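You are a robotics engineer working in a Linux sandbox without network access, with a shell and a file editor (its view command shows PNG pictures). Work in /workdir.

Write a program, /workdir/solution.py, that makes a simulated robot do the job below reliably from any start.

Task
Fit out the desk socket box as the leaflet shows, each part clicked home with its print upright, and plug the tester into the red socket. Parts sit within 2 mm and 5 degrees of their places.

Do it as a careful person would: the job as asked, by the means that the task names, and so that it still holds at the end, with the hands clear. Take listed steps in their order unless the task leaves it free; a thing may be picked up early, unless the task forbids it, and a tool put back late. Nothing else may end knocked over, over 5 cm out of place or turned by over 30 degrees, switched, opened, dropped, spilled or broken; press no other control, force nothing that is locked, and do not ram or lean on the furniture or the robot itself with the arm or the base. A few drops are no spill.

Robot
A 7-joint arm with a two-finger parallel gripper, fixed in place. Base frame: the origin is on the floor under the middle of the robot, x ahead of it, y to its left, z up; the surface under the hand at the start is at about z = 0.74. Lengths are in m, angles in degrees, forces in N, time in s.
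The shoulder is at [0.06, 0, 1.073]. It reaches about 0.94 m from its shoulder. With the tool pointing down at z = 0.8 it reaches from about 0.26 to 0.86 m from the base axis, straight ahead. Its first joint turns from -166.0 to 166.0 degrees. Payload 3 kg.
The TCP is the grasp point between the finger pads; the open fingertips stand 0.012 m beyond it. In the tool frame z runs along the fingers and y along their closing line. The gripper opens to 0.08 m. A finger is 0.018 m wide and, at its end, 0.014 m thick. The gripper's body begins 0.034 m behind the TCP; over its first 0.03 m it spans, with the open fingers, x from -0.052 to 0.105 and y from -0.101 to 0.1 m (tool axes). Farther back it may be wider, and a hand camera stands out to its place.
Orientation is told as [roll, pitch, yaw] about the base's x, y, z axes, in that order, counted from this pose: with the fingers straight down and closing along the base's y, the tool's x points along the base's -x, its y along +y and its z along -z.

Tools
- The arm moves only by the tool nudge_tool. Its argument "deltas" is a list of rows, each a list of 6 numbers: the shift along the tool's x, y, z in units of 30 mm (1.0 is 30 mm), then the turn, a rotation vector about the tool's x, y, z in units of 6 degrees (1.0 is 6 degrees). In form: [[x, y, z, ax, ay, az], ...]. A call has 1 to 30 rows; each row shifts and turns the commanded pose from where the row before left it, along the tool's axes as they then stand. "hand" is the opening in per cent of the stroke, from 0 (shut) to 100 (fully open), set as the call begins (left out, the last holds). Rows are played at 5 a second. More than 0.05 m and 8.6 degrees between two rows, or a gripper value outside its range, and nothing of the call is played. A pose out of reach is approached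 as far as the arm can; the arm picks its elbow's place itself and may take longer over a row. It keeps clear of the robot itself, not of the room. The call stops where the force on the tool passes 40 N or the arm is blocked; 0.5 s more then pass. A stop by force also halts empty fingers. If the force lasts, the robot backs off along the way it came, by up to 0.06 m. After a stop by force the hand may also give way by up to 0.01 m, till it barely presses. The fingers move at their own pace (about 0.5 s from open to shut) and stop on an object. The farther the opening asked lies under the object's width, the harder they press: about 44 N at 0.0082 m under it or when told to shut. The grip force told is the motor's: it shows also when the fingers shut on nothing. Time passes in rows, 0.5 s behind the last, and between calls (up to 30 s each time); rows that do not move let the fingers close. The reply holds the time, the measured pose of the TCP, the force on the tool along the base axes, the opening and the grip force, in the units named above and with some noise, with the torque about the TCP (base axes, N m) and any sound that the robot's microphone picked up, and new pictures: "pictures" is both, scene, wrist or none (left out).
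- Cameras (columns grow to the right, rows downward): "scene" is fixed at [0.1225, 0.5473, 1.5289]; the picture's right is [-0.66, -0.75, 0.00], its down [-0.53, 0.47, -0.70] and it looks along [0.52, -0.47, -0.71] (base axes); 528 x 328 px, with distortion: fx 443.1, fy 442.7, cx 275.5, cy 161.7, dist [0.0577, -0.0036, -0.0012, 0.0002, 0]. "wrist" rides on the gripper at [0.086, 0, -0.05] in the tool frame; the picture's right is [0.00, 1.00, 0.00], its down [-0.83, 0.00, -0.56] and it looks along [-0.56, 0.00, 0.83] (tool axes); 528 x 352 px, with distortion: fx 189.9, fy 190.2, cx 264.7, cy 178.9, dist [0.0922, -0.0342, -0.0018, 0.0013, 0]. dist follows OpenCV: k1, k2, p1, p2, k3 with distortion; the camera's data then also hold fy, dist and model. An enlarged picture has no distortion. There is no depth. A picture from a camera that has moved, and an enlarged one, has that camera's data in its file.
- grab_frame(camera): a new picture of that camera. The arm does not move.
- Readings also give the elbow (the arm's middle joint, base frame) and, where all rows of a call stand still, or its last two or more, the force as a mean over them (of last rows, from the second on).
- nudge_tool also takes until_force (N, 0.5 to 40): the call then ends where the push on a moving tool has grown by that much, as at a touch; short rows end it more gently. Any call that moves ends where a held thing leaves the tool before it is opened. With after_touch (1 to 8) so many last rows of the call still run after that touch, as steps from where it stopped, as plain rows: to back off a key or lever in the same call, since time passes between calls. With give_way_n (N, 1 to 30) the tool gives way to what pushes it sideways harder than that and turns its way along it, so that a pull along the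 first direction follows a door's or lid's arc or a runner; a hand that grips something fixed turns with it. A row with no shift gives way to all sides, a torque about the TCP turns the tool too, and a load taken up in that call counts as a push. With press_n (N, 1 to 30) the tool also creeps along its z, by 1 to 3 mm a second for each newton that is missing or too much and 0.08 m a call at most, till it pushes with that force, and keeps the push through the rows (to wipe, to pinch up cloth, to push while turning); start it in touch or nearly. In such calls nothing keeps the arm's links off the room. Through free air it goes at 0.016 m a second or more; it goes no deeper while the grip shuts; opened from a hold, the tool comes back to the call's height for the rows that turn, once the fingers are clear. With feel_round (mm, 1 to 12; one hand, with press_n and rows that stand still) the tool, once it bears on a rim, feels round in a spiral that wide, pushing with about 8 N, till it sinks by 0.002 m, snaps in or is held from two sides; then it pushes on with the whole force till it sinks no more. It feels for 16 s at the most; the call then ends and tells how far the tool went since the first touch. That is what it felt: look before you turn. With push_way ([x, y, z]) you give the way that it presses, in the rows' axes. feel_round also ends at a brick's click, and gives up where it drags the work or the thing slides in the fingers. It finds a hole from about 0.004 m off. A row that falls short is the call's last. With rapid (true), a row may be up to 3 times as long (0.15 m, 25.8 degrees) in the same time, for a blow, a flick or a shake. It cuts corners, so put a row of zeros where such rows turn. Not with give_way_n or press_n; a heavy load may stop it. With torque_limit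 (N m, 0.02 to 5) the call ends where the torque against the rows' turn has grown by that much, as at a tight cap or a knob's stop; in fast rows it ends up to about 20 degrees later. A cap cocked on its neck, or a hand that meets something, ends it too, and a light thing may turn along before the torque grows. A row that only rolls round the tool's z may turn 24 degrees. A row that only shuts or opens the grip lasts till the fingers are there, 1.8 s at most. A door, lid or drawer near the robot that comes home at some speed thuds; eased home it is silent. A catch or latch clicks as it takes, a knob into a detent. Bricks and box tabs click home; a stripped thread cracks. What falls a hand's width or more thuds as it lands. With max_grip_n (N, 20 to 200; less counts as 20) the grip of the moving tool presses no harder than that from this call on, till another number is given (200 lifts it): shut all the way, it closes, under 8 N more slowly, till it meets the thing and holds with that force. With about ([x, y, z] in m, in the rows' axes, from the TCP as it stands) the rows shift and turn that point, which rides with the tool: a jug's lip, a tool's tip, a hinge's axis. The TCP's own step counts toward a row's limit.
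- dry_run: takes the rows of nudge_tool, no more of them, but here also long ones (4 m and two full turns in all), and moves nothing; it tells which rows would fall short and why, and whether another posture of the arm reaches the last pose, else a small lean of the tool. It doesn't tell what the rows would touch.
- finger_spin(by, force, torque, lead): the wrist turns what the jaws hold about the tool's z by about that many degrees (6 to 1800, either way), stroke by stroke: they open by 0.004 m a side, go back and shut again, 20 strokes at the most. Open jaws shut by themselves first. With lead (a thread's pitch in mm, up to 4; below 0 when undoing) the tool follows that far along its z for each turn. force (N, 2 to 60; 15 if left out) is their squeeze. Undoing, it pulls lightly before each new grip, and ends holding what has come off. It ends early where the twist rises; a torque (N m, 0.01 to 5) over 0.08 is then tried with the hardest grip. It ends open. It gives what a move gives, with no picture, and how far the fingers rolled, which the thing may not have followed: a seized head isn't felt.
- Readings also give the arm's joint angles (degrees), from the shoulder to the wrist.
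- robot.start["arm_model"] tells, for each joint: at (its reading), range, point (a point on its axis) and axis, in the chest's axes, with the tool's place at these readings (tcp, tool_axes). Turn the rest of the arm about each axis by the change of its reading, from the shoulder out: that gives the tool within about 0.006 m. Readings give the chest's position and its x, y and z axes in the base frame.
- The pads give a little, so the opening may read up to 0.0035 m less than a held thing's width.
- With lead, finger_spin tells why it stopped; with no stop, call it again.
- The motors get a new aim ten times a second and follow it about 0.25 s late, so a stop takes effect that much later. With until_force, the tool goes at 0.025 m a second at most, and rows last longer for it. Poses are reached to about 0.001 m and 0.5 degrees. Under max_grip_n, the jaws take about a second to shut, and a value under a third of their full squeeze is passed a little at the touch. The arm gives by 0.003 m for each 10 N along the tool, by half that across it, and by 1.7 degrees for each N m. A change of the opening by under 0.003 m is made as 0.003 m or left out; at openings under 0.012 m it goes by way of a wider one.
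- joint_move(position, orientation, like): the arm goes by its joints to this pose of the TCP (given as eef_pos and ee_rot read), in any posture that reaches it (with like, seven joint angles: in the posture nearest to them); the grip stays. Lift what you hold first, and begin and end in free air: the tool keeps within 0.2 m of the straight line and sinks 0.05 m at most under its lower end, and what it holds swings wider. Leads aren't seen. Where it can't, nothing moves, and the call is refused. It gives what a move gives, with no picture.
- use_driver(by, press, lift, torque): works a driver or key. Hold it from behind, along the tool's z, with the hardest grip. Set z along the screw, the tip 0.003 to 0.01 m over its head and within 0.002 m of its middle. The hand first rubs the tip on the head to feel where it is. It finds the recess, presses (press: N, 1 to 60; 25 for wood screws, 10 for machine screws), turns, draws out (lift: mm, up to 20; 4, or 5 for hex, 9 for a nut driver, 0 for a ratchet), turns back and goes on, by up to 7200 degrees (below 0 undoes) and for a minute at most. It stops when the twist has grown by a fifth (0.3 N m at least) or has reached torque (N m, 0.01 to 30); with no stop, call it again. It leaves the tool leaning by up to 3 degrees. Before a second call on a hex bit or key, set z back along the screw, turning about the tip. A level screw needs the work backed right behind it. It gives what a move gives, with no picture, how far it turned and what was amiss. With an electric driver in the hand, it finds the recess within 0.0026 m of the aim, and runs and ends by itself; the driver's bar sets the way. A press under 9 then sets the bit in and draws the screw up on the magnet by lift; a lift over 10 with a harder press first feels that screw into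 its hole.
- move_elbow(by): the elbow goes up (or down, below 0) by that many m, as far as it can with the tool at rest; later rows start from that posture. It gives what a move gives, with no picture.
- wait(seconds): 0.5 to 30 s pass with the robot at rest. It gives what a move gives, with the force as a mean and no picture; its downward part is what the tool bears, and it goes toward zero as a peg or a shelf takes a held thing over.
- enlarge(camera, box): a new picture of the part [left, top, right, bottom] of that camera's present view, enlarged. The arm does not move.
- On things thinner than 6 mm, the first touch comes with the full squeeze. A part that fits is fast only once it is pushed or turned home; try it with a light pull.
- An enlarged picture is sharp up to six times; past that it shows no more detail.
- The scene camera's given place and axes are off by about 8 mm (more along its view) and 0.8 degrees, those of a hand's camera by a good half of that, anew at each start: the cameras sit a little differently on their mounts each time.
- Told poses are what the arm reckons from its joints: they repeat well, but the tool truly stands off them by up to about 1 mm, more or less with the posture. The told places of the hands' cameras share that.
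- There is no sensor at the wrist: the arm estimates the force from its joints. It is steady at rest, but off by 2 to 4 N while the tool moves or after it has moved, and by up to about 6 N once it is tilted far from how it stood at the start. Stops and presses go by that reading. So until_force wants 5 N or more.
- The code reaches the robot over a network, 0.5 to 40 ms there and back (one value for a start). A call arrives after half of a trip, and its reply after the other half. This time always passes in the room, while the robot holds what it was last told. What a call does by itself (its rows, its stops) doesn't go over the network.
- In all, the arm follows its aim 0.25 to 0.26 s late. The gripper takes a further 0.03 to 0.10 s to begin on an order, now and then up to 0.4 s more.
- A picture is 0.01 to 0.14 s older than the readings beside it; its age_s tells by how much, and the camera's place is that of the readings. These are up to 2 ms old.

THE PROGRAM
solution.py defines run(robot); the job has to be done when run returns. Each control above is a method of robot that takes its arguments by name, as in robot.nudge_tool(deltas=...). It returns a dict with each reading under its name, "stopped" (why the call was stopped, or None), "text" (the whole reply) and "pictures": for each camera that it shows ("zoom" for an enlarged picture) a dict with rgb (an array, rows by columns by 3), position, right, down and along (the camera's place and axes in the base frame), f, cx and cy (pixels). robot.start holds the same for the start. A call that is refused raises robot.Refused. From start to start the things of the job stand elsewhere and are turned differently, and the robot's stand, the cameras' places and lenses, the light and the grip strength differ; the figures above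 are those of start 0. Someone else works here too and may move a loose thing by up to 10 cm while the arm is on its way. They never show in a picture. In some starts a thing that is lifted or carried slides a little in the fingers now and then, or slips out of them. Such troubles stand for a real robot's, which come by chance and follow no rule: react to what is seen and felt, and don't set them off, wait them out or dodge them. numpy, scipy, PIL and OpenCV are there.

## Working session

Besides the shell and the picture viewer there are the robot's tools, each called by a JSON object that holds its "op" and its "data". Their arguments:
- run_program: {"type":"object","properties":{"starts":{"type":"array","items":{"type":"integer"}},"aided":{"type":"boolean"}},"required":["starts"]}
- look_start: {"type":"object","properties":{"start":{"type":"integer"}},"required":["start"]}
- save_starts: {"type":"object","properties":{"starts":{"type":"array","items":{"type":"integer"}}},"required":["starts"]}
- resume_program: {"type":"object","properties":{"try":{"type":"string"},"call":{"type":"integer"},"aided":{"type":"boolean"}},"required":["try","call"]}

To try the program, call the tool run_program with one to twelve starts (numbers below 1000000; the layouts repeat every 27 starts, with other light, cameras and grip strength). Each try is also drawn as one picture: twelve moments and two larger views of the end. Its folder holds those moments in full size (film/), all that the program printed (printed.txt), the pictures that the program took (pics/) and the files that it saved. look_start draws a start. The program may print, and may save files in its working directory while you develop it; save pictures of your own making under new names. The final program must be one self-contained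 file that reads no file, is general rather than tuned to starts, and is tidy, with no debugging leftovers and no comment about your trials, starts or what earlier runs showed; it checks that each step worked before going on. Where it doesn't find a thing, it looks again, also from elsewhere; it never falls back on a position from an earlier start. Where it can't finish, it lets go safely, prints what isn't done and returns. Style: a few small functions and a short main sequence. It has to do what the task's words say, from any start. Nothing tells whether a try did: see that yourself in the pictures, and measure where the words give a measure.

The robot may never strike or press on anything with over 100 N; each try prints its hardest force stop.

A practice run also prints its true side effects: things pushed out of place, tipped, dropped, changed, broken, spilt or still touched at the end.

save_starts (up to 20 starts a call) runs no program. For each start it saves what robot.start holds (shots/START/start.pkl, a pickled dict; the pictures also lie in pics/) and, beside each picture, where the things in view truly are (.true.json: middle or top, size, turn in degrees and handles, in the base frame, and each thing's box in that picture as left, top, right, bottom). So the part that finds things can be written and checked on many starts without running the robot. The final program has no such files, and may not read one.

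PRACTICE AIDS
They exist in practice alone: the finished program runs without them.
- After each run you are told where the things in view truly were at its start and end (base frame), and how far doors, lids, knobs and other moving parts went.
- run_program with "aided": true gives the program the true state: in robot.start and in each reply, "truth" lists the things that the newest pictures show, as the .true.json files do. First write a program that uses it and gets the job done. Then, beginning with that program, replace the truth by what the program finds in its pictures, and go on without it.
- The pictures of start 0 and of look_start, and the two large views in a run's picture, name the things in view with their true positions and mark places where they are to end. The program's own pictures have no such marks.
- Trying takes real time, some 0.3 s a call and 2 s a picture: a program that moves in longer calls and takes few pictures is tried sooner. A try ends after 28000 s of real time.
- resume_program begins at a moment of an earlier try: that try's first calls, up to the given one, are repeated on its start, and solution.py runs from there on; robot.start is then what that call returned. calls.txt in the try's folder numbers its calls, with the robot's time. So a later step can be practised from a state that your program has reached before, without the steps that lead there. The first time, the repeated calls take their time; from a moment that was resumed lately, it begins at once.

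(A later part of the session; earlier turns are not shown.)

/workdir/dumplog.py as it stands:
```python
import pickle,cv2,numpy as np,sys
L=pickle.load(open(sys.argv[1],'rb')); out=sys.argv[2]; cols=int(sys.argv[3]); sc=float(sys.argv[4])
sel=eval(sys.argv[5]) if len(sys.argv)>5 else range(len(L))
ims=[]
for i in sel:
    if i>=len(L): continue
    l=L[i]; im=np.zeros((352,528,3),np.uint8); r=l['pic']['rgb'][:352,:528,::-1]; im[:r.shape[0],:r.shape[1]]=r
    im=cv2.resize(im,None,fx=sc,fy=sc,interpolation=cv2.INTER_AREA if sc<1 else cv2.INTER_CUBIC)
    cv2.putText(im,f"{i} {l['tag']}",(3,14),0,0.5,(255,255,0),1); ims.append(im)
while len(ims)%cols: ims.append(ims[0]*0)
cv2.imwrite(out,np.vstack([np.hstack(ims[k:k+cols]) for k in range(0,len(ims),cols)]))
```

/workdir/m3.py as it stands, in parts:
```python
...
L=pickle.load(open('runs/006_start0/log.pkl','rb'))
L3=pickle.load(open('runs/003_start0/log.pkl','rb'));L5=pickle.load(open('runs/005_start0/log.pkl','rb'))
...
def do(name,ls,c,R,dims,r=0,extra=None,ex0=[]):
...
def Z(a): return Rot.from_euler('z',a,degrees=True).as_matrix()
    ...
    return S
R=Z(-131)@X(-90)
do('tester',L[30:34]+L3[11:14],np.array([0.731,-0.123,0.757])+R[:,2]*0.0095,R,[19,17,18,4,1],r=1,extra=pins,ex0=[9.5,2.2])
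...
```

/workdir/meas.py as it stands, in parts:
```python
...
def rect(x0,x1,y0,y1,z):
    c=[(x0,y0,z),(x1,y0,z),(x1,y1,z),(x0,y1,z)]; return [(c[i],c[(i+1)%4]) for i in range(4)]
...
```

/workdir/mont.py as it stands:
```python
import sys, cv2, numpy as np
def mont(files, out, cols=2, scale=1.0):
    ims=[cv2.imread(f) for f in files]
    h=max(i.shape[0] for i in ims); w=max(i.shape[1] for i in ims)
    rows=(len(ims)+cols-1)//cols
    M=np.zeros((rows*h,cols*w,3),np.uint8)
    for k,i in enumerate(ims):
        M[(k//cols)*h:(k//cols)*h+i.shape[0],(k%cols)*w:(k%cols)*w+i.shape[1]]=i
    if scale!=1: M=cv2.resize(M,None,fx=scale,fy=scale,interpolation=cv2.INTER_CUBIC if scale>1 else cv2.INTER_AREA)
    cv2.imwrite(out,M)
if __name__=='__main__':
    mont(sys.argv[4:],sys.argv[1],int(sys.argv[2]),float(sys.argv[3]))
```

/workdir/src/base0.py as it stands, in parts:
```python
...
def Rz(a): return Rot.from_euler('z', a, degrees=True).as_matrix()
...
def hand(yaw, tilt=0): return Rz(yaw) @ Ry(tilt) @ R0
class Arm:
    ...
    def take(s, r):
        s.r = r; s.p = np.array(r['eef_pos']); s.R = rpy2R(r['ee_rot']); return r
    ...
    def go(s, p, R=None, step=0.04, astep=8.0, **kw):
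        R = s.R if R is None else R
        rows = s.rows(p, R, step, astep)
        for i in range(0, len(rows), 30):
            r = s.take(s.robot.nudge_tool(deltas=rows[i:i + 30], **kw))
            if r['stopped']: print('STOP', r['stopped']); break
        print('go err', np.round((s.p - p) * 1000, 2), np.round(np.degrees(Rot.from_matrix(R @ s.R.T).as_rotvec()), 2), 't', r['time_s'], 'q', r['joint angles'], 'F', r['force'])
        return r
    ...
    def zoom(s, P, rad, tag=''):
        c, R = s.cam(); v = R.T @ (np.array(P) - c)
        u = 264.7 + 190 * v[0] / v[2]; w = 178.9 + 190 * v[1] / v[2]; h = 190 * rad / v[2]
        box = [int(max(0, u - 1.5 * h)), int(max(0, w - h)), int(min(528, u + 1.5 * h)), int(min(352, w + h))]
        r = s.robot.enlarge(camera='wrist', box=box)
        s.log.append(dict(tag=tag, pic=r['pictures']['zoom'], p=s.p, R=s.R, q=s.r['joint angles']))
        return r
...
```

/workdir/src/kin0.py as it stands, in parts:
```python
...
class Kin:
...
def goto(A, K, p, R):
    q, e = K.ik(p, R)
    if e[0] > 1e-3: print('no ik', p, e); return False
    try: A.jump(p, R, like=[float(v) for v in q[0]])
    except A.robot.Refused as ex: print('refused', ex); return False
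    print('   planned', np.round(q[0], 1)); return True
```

View /workdir/tmp/a.png

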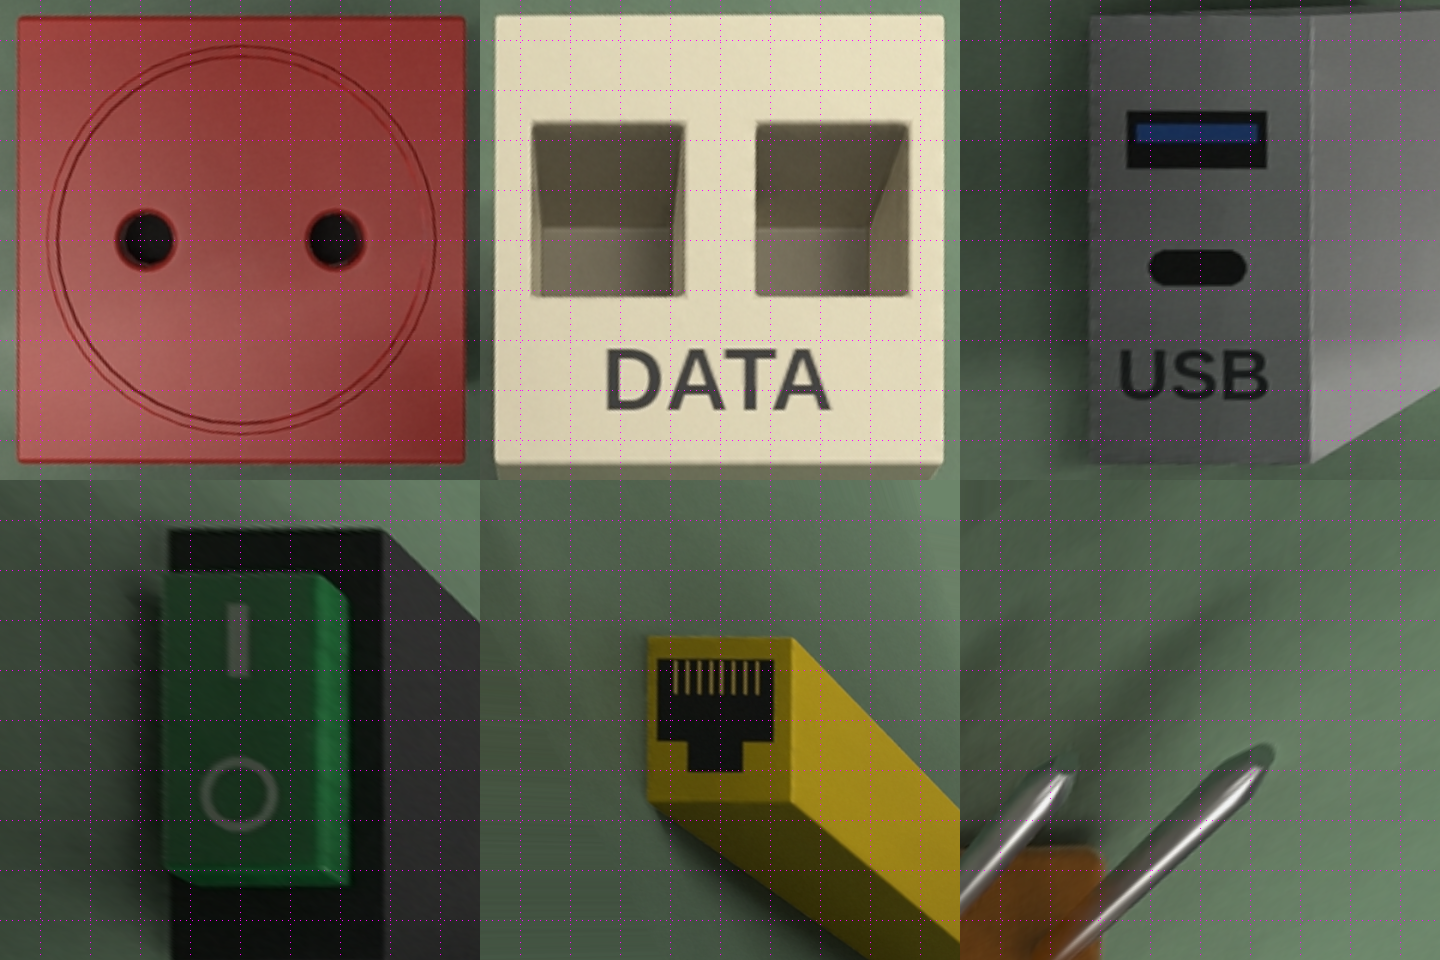

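```bash
cd /workdir; sed -i '/^do(.\(red\|data\|charger\|switch\|yellow\|blue\)/d; /^for z in/d' m3.py; sed -i 's/R=Z(-131)@X(-90)/R=Z(-131)@X(90)/' m3.py; cat >> m3.py <<'EOF'
def circ(cx,r,z): 
    a=np.linspace(0,2*np.pi,13); P=np.c_[cx+r*np.cos(a),r*np.sin(a),a*0+z]; return [(P[i],P[i+1]) for i in range(12)]
do('block',B,[0.574,-0.1645,0.7525],Z(-90),[27,22,12.5,0.01,0.01],extra=lambda p,d,e:circ(p[0],p[1],d[2])+circ(-p[0],p[1],d[2]),ex0=[9.5,3])
def win(p,d,e):
    ee=np.r_[p[:9],-p[0]]; S=[]
    for k in range(5): S+=rect(ee[2*k],ee[2*k+1],-p[9],p[9],d[2])
    return S
e=np.cumsum([0,23.5,7,46,7,46,7,23.5,7,46]); e=(e-e[-1]/2)
do('bezel',L[28:30]+L3[19:20],[0.844,0.3,0.746],Z(92),[122,29,6,0.01,0.01],extra=win,ex0=list(e[:9])+[23])
EOF
python3 m3.py; python3 - <<'EOF'
import cv2,numpy as np
a=cv2.imread('/workdir/tmp/fit_tester.png')[:704];b=cv2.imread('/workdir/tmp/fit_block.png');c=cv2.imread('/workdir/tmp/fit_bezel.png')
a[352:704,1056:1056+352]=cv2.resize(cv2.imread('/workdir/tmp/face_tester.png'),(352,352))
cv2.imwrite('/workdir/tmp/a.png',np.vstack([a,b,c]))
EOF
```

```text
median px [0.41, 0.27, 0.28, 0.15, 0.35, 0.39, 0.34]
median px [0.24, 0.1, 0.12, 0.15, 0.12, 0.12, 0.1]
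tester centre [ 722.717 -116.033  755.1  ] full dims [38.71  35.217 36.763] chamfer [5.703 1.   ] extra [9.662 2.436]
median px [0.1, 0.14, 0.08]
median px [0.07, 0.1, 0.07]
block centre [ 574.151 -164.548  752.226] full dims [53.906 43.852 25.657] chamfer [ 0.01  -0.145] extra [9.529 3.131]
median px [0.54, 0.3, 0.45]
median px [0.11, 0.11, 0.1]
bezel centre [843.382 300.384 745.259] full dims [243.873  57.76   11.419] chamfer [0.109 0.036] extra [-107.249  -83.187  -76.869  -30.098  -23.661   23.477   30.052   53.987   60.576   23.292]
```

View /workdir/tmp/a.png

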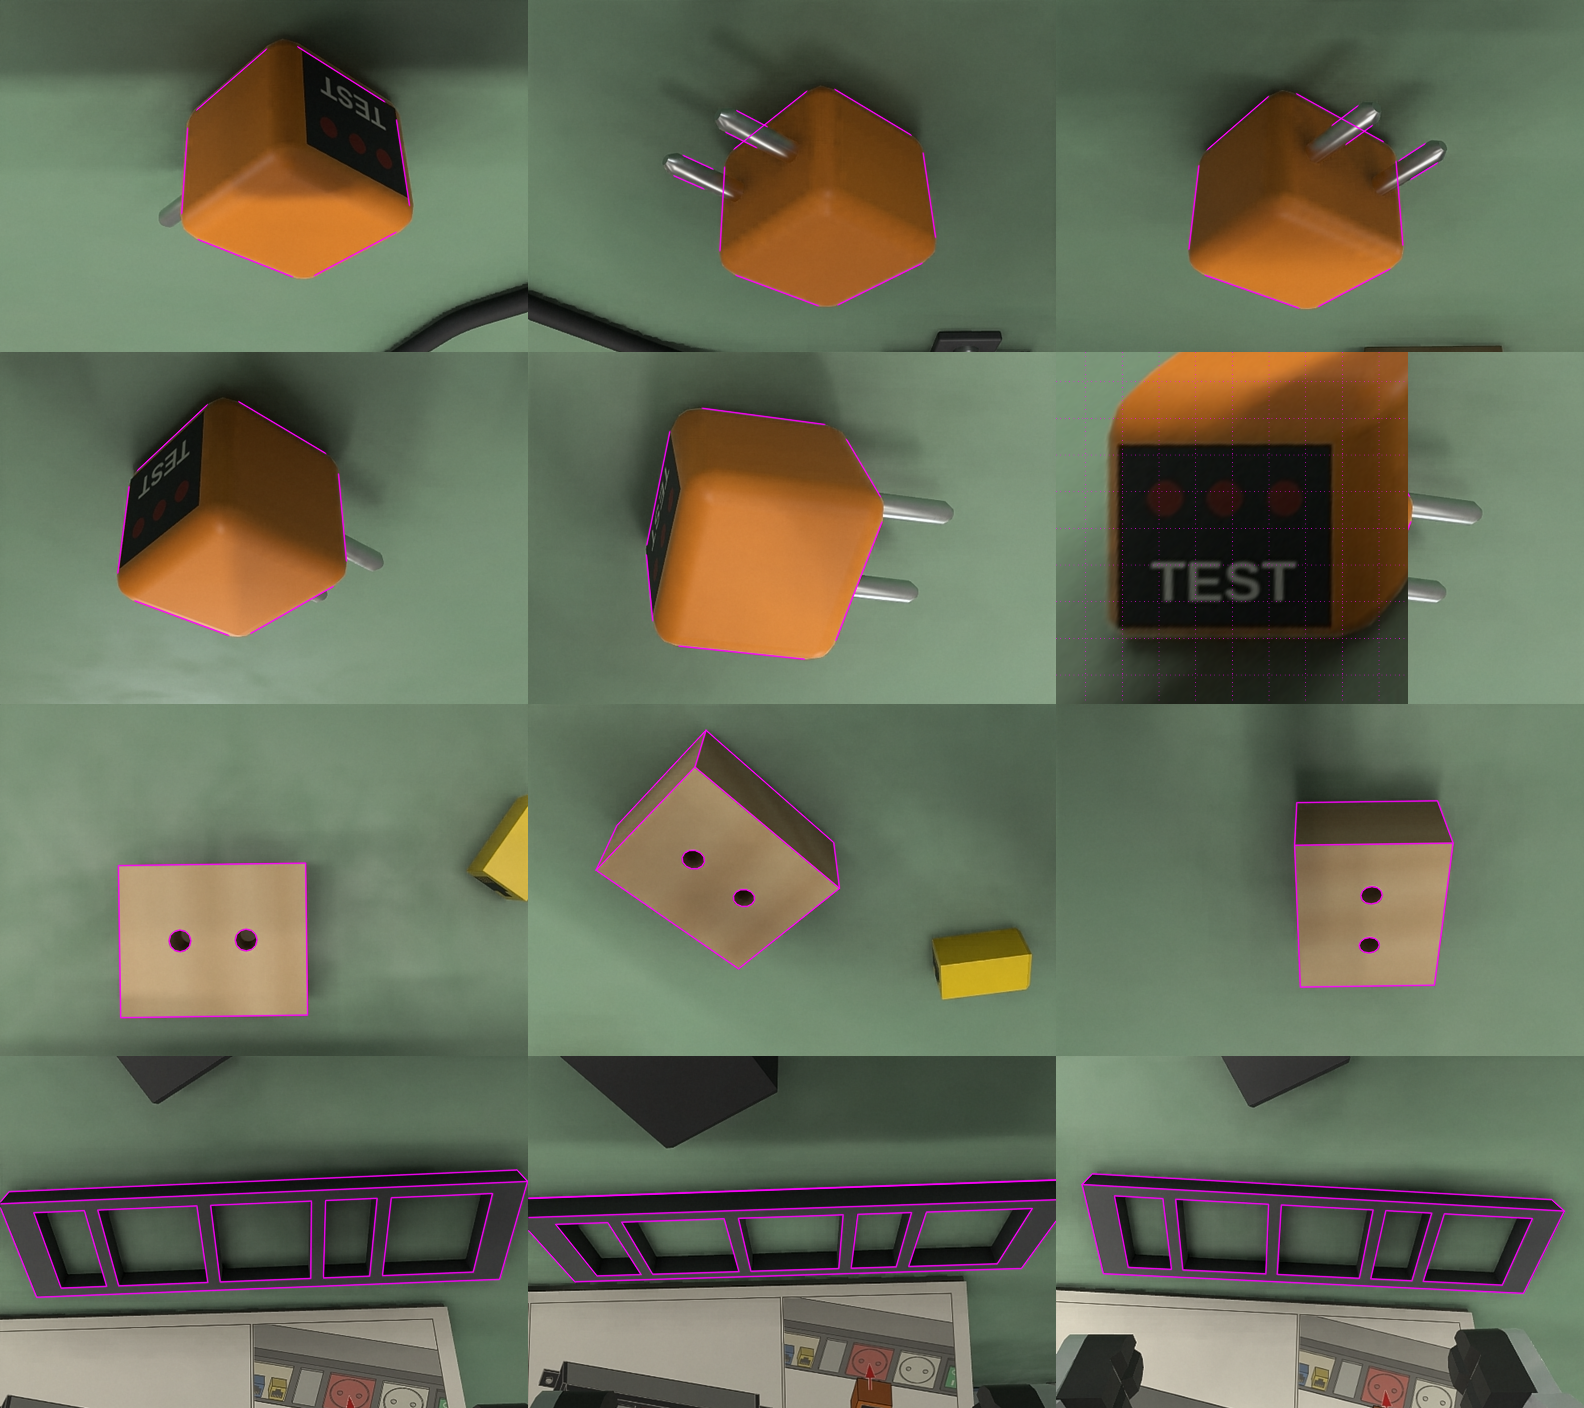

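```bash
cd /workdir
cat > src/exp.py <<'EOF'
def short(r): return {k:v for k,v in r.items() if k in ('stopped','eef_pos','ee_rot','force','moment','grip_width','finger_force','time_s') or k not in ('text','truth','pictures','joint angles','elbow','chest position','chest axes')}
def run(robot):
    A = Arm(robot); K = Kin(robot.start)
    def grip(w, **kw):
        r = A.take(robot.nudge_tool(deltas=[[0]*6], hand=w/0.08*100, **kw)); print('grip', short(r))
    def fine(p, R, n=3):
        for i in range(n): A.go(p, R)
    def snap(tag, P=None, rad=0.045): A.zoom(A.p+A.R[:,2]*0.015 if P is None else P, rad, tag)
    def up(d): A.go(A.p+[0,0,d])
    c = np.array([0.4709,0.2508,0.782+0.0025]); R = hand(83)
    goto(A, K, c+[0,0,0.06], R); snap('open', A.p, 0.04)
    fine(c+[0,0,0.03], R, 5)
    print('zero rows'); 
    for i in range(3): print(short(A.take(robot.nudge_tool(deltas=[[0]*6]))))
    print('small steps')
    for i in range(5): print(short(A.take(robot.nudge_tool(deltas=[[0.0002/0.03,0,0,0,0,0.1/6]]))))
    fine(c, R, 2); grip(0); snap('held')
    up(0.08); snap('held')
    b = np.array([0.6643,0.1456,0.780+0.042+0.0025]); R = hand(90)
    A.go(b+[0,0,0.04], R); fine(b+[0,0,0.006], R, 3); snap('hover', rad=0.06)
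    for k in range(9):
        r = A.go(A.p+[0,0,-0.005], R, step=0.0025, until_force=35); print(short(r))
        if r['stopped']: break
    print(r['text'])
    snap('in'); grip(0.06); up(0.06); snap('after', b-[0,0,0.03], 0.06)
    # charger via block
    grip(0.07)
    zdir = -Rz(102)[:,0]; c = np.array([0.577,0.1483,0.740])
    R = hand(102+180, 45); p = c+zdir*0.015+[0,0,0.0175]
    goto(A, K, p+[0,0,0.12], R); A.go(p-R[:,2]*0.03, R); fine(p, R, 2); snap('tilt'); grip(0); up(0.12); snap('tilt held')
    blk = np.array([0.5741,-0.1645,0.765]); R = hand(90, -45)
    p = blk+[0,0,0.021+0.015]+Rz(90)[:,0]*-0.0062
    goto(A, K, p+[0,0,0.06], R); fine(p+[0,0,0.005], R, 2); snap('over block')
    r = A.go(p-[0,0,0.004], R, step=0.002, until_force=6); print(short(r))
    robot.enlarge(camera='scene', box=[310,90,430,190])
    grip(0.07); A.go(A.p-R[:,2]*0.03); up(0.06); snap('on block', blk+[0,0,0.02])
    pickle.dump(A.log, open('log.pkl', 'wb'))
EOF
cat src/base0.py src/kin0.py src/exp.py > solution.py
```

```text
(no output)
```

{"op": "run_program", "data": {"starts": [0]}}

```text
start 0: the program ran to its end; ended at 53 s after 58 calls; force stops 2, the hardest at 61 N; side effects: none; picture: runs/007_start0/film.png
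truly, at the start (base frame, m): white socket module middle [0.642, 0.388, 0.761], turned 168.0 degrees; red socket module middle [0.472, 0.25, 0.761], turned 83.0 degrees; switch module middle [0.74, 0.266, 0.751], turned 31.0 degrees; charger module middle [0.578, 0.148, 0.751], turned 102.0 degrees; data module middle [0.836, 0.106, 0.761], turned -99.0 degrees; yellow network jack middle [0.548, -0.067, 0.747], turned 144.0 degrees; blue network jack middle [0.488, 0.111, 0.747], turned -164.0 degrees; socket box bezel middle [0.844, 0.3, 0.746], turned 92.0 degrees; socket tester middle [0.731, -0.123, 0.757], turned -131.0 degrees
truly, at the end (base frame, m): white socket module middle [0.642, 0.388, 0.761], turned 168.0 degrees; red socket module middle [0.665, 0.145, 0.773], turned 90.0 degrees; switch module middle [0.74, 0.266, 0.751], turned 31.0 degrees; charger module middle [0.578, 0.148, 0.751], turned 102.0 degrees; data module middle [0.836, 0.106, 0.761], turned -99.0 degrees; yellow network jack middle [0.548, -0.067, 0.747], turned 144.0 degrees; blue network jack middle [0.488, 0.111, 0.747], turned -164.0 degrees; socket box bezel middle [0.844, 0.3, 0.746], turned 92.0 degrees; socket tester middle [0.731, -0.123, 0.757], turned -131.0 degrees
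, 57.5, 54.8, 32.6] F [-4.7, 0.3, 7.6]
STOP stopped in row 1: the force on the tool passed its limit at 49 N (the readings are from after the stop); the commanded pose is now the measured one
go err [  4.98 -19.93  22.4 ] [-0.06  2.47  0.39] t 38.1 q [0.2, 34.7, 1.6, 119.0, 59.4, 52.6, 30.3] F [-3.6, -2.2, 4.7]
STOP stopped in row 1: the force on the tool passed its limit at 61 N (the readings are from after the stop); the commanded pose is now the measured one
go err [  5.88 -19.63  22.3 ] [0.27 3.28 1.08] t 38.9 q [0.2, 34.4, 1.8, 119.5, 60.4, 51.4, 29.7] F [-6.6, -4.1, 5.1]
grip {'stopped': None, 'time_s': 40.4, 'eef_pos': [0.5875, 0.1151, 0.7786], 'ee_rot': [3.1, 44.1, -76.8], 'force': [-0.9, -0.5, -2.5], 'mean force': [-3.1, -1.88, 2.18], 'moment': [0.03, 0.04, -0.19], 'grip_width': 0.0, 'finger_force': 33.6, "joints allow a turn about the tool's z of": [90.0, -310.0], 'stops so far': '2, the hardest at 61 N'}
go err [-0.5 -0.5  0. ] [ 0.11 -0.05  0.13] t 41.5 q [0.9, 19.1, 0.0, 123.3, 53.3, 59.3, 41.6] F [0.4, -0.3, -1.6]
jump err [-0.3 -0.2  0.2] [-0.1   0.14 -0.06] t 46.6 q [-32.5, 29.9, 2.8, 111.4, 39.4, 70.0, -144.3] F [1.4, 0.7, -0.4]
   planned [-3.000e+01  2.990e+01  1.000e-01  1.112e+02  4.050e+01  7.070e+01
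 -1.448e+02]
go err [-0.2  0.3 -0.5] [ 0.1  -0.21 -0.01] t 47.6 q [-30.8, 36.6, 1.5, 109.6, 41.1, 66.4, -147.4] F [0.6, -1.6, 0.8]
go err [ 1.1 -0.2  0.2] [ 0.1  -0.28 -0.08] t 48.3 q [-30.7, 36.6, 1.4, 109.3, 40.9, 66.5, -147.2] F [0.6, 0.1, -0.4]
go err [-0.3 -0.2 -0.2] [-0.3   0.07 -0.03] t 49.8 q [-31.1, 37.8, 1.7, 109.2, 41.4, 66.0, -148.3] F [-0.1, -0.6, 0.0]
{'stopped': None, 'time_s': 49.8, 'eef_pos': [0.5738, -0.1709, 0.7968], 'ee_rot': [-0.1, -45.3, 90.1], 'force': [-0.1, -0.6, 0.0], 'moment': [-0.06, 0.26, 0.05], 'grip_width': 0.0, 'finger_force': 33.4, "joints allow a turn about the tool's z of": [280.0, -120.0], 'stops so far': '2, the hardest at 61 N'}
grip {'stopped': None, 'time_s': 51.0, 'eef_pos': [0.5738, -0.1709, 0.7972], 'ee_rot': [-0.6, -44.9, 90.5], 'force': [0.8, 0.0, -1.2], 'mean force': [0.49, 0.03, -0.59], 'moment': [0.03, 0.31, 0.06], 'grip_width': 0.0698, 'finger_force': 0.0, "joints allow a turn about the tool's z of": [280.0, -120.0], 'stops so far': '2, the hardest at 61 N'}
go err [-0.7   0.51 -0.71] [-0.2  -0.28  0.12] t 51.6 q [-32.3, 36.3, 0.8, 107.7, 39.9, 69.0, -147.5] F [0.9, -1.5, 0.0]
go err [-0.1 -0.4  0.1] [0.1  0.07 0.07] t 52.6 q [-32.6, 29.4, 0.7, 109.1, 38.6, 73.4, -144.1] F [0.4, 0.2, -1.8]
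```

```bash
cd /workdir; cut -c1-330 runs/007_start0/printed.txt | sed 's/q \[[^]]*\]//; s/"joints allow[^]]*\]//' | head -60; python3 dumplog.py runs/007_start0/log.pkl tmp/a.png 3 1
```

```text
jump err [-0.2 -0.2 -0.7] [-0.02 -0.2  -0.1 ] t 2.1  F [-0.4, -2.0, -0.5]
   planned [ 3.140e+01  1.320e+01 -0.000e+00  1.411e+02 -1.000e-01  2.570e+01
 -5.150e+01]
go err [0.4 0.4 0.6] [ 0.24  0.27 -0.  ] t 2.8  F [-0.2, -3.1, 0.0]
go err [-0.1  0.1 -0.4] [-0.12 -0.19 -0.  ] t 3.5  F [1.6, 0.1, 0.7]
go err [0.2 0.3 0.8] [-0.11 -0.09 -0.  ] t 4.2  F [0.9, -1.7, 0.0]
go err [-0.8 -0.6 -0.1] [ 0.24  0.27 -0.  ] t 4.9  F [-0.2, -3.3, -0.9]
go err [ 0.   0.2 -0.4] [-0.12 -0.19 -0.  ] t 5.6  F [0.3, -1.5, -1.5]
zero rows
{'stopped': None, 'time_s': 6.3, 'eef_pos': [0.4709, 0.2509, 0.8142], 'ee_rot': [0.1, -0.1, 83.0], 'force': [0.1, -1.3, -1.5], 'mean force': [0.15, -1.39, -1.52], 'moment': [0.06, 0.05, -0.01], 'grip_width': 0.08, 'finger_force': 0.0, }
{'stopped': None, 'time_s': 7.0, 'eef_pos': [0.4709, 0.2509, 0.8142], 'ee_rot': [0.1, -0.1, 83.0], 'force': [0.1, -1.4, -1.6], 'mean force': [0.13, -1.39, -1.52], 'moment': [0.07, 0.05, -0.01], 'grip_width': 0.08, 'finger_force': 0.0, }
{'stopped': None, 'time_s': 7.7, 'eef_pos': [0.4709, 0.2509, 0.8142], 'ee_rot': [0.1, -0.1, 83.0], 'force': [0.1, -1.4, -1.5], 'mean force': [0.13, -1.39, -1.52], 'moment': [0.07, 0.05, -0.02], 'grip_width': 0.08, 'finger_force': 0.1, }
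small steps
{'stopped': None, 'time_s': 8.4, 'eef_pos': [0.4709, 0.2509, 0.8142], 'ee_rot': [0.1, -0.1, 83.0], 'force': [0.2, -1.4, -1.6], 'moment': [0.07, 0.06, -0.01], 'grip_width': 0.08, 'finger_force': 0.1, }
{'stopped': None, 'time_s': 9.1, 'eef_pos': [0.4717, 0.2504, 0.8141], 'ee_rot': [0.1, -0.1, 83.0], 'force': [-1.9, -2.0, -2.0], 'moment': [0.1, -0.11, -0.02], 'grip_width': 0.08, 'finger_force': 0.0, }
{'stopped': None, 'time_s': 9.8, 'eef_pos': [0.4717, 0.2504, 0.8141], 'ee_rot': [0.1, -0.1, 82.5], 'force': [-1.6, -2.0, -0.6], 'moment': [0.12, -0.08, -0.02], 'grip_width': 0.08, 'finger_force': 0.1, }
{'stopped': None, 'time_s': 10.5, 'eef_pos': [0.4717, 0.2504, 0.8141], 'ee_rot': [0.1, -0.1, 82.5], 'force': [-1.6, -2.1, -0.5], 'moment': [0.13, -0.08, -0.02], 'grip_width': 0.08, 'finger_force': 0.1, }
{'stopped': None, 'time_s': 11.2, 'eef_pos': [0.4709, 0.2494, 0.8144], 'ee_rot': [0.1, -0.1, 82.5], 'force': [-0.4, -2.7, -0.8], 'moment': [0.22, 0.09, -0.04], 'grip_width': 0.08, 'finger_force': 0.0, }
go err [ 0.4  0.  -0.5] [-0.21 -0.07 -0.  ] t 11.9  F [-1.1, -2.1, -1.3]
go err [-0.4  0.5  0.7] [-0.2   0.02 -0.  ] t 12.6  F [-2.3, -1.3, -2.2]
grip {'stopped': None, 'time_s': 14.2, 'eef_pos': [0.4707, 0.2508, 0.785], 'ee_rot': [-0.3, 0.1, 82.9], 'force': [-0.3, -2.5, -2.4], 'mean force': [-0.7, -1.88, -1.93], 'moment': [0.19, 0.04, 0.05], 'grip_width': 0.0445, 'finger_force': 44.1, }
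go err [ 0.4  0.7 -0.2] [-0.01 -0.1   0.  ] t 15.1  F [0.8, -1.5, -1.0]
go err [-0.3 -0.3 -0.6] [-0.2 -0.1 -0.2] t 16.8  F [-1.5, -0.7, -0.6]
go err [0.8 0.  0.7] [ 0.2 -0.1  0.4] t 17.5  F [-0.6, -2.0, -0.3]
go err [-0.6  0.2 -0.3] [-0.2  0.1 -0.1] t 18.2  F [0.2, -1.6, -0.4]
go err [ 0.2 -0.3  0.2] [-0.1  0.1 -0.1] t 18.9  F [0.0, -0.7, -0.3]
go err [-0.1 -0.2 -0.6] [ 0.2 -0.2 -0.1] t 20.1  F [-0.9, -0.4, -0.2]
{'stopped': None, 'time_s': 20.1, 'eef_pos': [0.6644, 0.1451, 0.8251], 'ee_rot': [0.2, 0.2, 90.1], 'force': [-0.9, -0.4, -0.2], 'moment': [-0.08, -0.14, 0.08], 'grip_width': 0.0445, 'finger_force': 44.4, }
go err [0.5 0.3 0. ] [-0.1  0.1  0.2] t 21.4  F [1.4, -0.7, 0.4]
{'stopped': None, 'time_s': 21.4, 'eef_pos': [0.6649, 0.1454, 0.8201], 'ee_rot': [-0.1, -0.1, 89.8], 'force': [1.4, -0.7, 0.4], 'moment': [0.12, 0.02, -0.05], 'grip_width': 0.0445, 'finger_force': 44.2, }
go err [0.  0.2 0.3] [-0.1  0.   0.2] t 22.5  F [0.2, -0.7, -0.8]
{'stopped': None, 'time_s': 22.5, 'eef_pos': [0.6649, 0.1456, 0.8154], 'ee_rot': [0.0, -0.1, 89.8], 'force': [0.2, -0.7, -0.8], 'moment': [0.05, -0.05, 0.02], 'grip_width': 0.0445, 'finger_force': 43.6, }
go err [0.  0.2 0.7] [-0.2  0.1 -0.2] t 23.6  F [1.5, 0.6, 0.9]
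{'stopped': None, 'time_s': 23.6, 'eef_pos': [0.6649, 0.1458, 0.8111], 'ee_rot': [-0.1, -0.2, 90.2], 'force': [1.5, 0.6, 0.9], 'moment': [0.11, -0.09, -0.02], 'grip_width': 0.0445, 'finger_force': 44.0, }
go err [ 0.1  0.1 -0.5] [ 0.1  0.  -0.1] t 24.7  F [0.6, 1.2, 1.3]
{'stopped': None, 'time_s': 24.7, 'eef_pos': [0.665, 0.1459, 0.8056], 'ee_rot': [0.0, 0.1, 90.1], 'force': [0.6, 1.2, 1.3], 'moment': [0.0, -0.1, 0.01], 'grip_width': 0.0445, 'finger_force': 44.1, }
go err [-0.2  0.   0. ] [ 0.1  0.  -0.1] t 25.8  F [1.8, 2.9, 1.9]
{'stopped': None, 'time_s': 25.8, 'eef_pos': [0.6648, 0.1459, 0.8006], 'ee_rot': [0.0, 0.1, 90.1], 'force': [1.8, 2.9, 1.9], 'moment': [-0.06, 0.0, -0.07], 'grip_width': 0.0445, 'finger_force': 43.7, }
go err [ 0.1 -0.2  2.5] [ 0.1  0.  -0.1] t 26.9  F [0.5, 0.4, 7.2]
{'stopped': None, 'time_s': 26.9, 'eef_pos': [0.6649, 0.1457, 0.7981], 'ee_rot': [0.0, 0.1, 90.1], 'force': [0.5, 0.4, 7.2], 'moment': [0.16, 0.14, -0.06], 'grip_width': 0.0445, 'finger_force': 44.1, }
go err [0.1 0.  4.8] [ 0.1  0.1 -0. ] t 28.0  F [-3.7, -0.5, 17.2]
{'stopped': None, 'time_s': 28.0, 'eef_pos': [0.665, 0.1457, 0.7979], 'ee_rot': [-0.1, 0.1, 90.0], 'force': [-3.7, -0.5, 17.2], 'moment': [0.13, 0.33, -0.08], 'grip_width': 0.0445, 'finger_force': 43.7, }
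go err [0.  0.1 4.2] [0.2 0.1 0.1] t 29.1  F [-8.7, -1.7, 24.3]
{'stopped': None, 'time_s': 29.1, 'eef_pos': [0.665, 0.1458, 0.7971], 'ee_rot': [-0.1, 0.2, 89.9], 'force': [-8.7, -1.7, 24.3], 'moment': [0.05, 0.28, -0.1], 'grip_width': 0.0445, 'finger_force': 44.3, , 'heard': 'snap'}
time_s: 29.1
eef_pos: [0.665, 0.1458, 0.7971]
ee_rot: [-0.1, 0.2, 89.9]
force: [-8.7, -1.7, 24.3]
moment: [0.05, 0.28, -0.1]
grip_width: 0.0445
finger_force: 44.3
joint angles: [15.4, 36.5, -1.9, 110.0, 1.7, 33.6, -77.3]
elbow: [0.3059, 0.065, 1.2781]
joints allow a turn about the tool's z of: [230.0, -160.0]
chest position: [-0.0008, -0.0001, 1.0729]
chest axes: [[1.0, 0.0, 0.0007], [0.0, 1.0, 0.0001], [-0.0007, -0.0001, 1.0]]
heard: snap
grip {'stopped': None, 'time_s': 30.8, 'eef_pos': [0.665, 0.1458, 0.797], 'ee_rot': [-0.1, 0.2, 89.9], 'force': [-0.4, -1.8, 0.0], 'mean force': [-0.11, -1.76, 0.21], 'moment': [0.15, 0.0, 0.0], 'grip_width': 0.0595, 'finger_force': 0.1, }
go err [ -0.4  -1.2 -12.8] [-0.  -0.1  0. ] t 31.7  F [0.0, -0.9, -0.2]
grip {'stopped': None, 'time_s': 32.6, 'eef_pos': [0.6649, 0.1447, 0.8445], 'ee_rot': [-0.1, 0.2, 89.9], 'force': [-1.4, -1.1, 0.1], 'mean force': [-1.39, -1.1, 0.19], 'moment': [0.05, -0.12, -0.13], 'grip_width': 0.0695, 'finger_force': 0.1, }
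```

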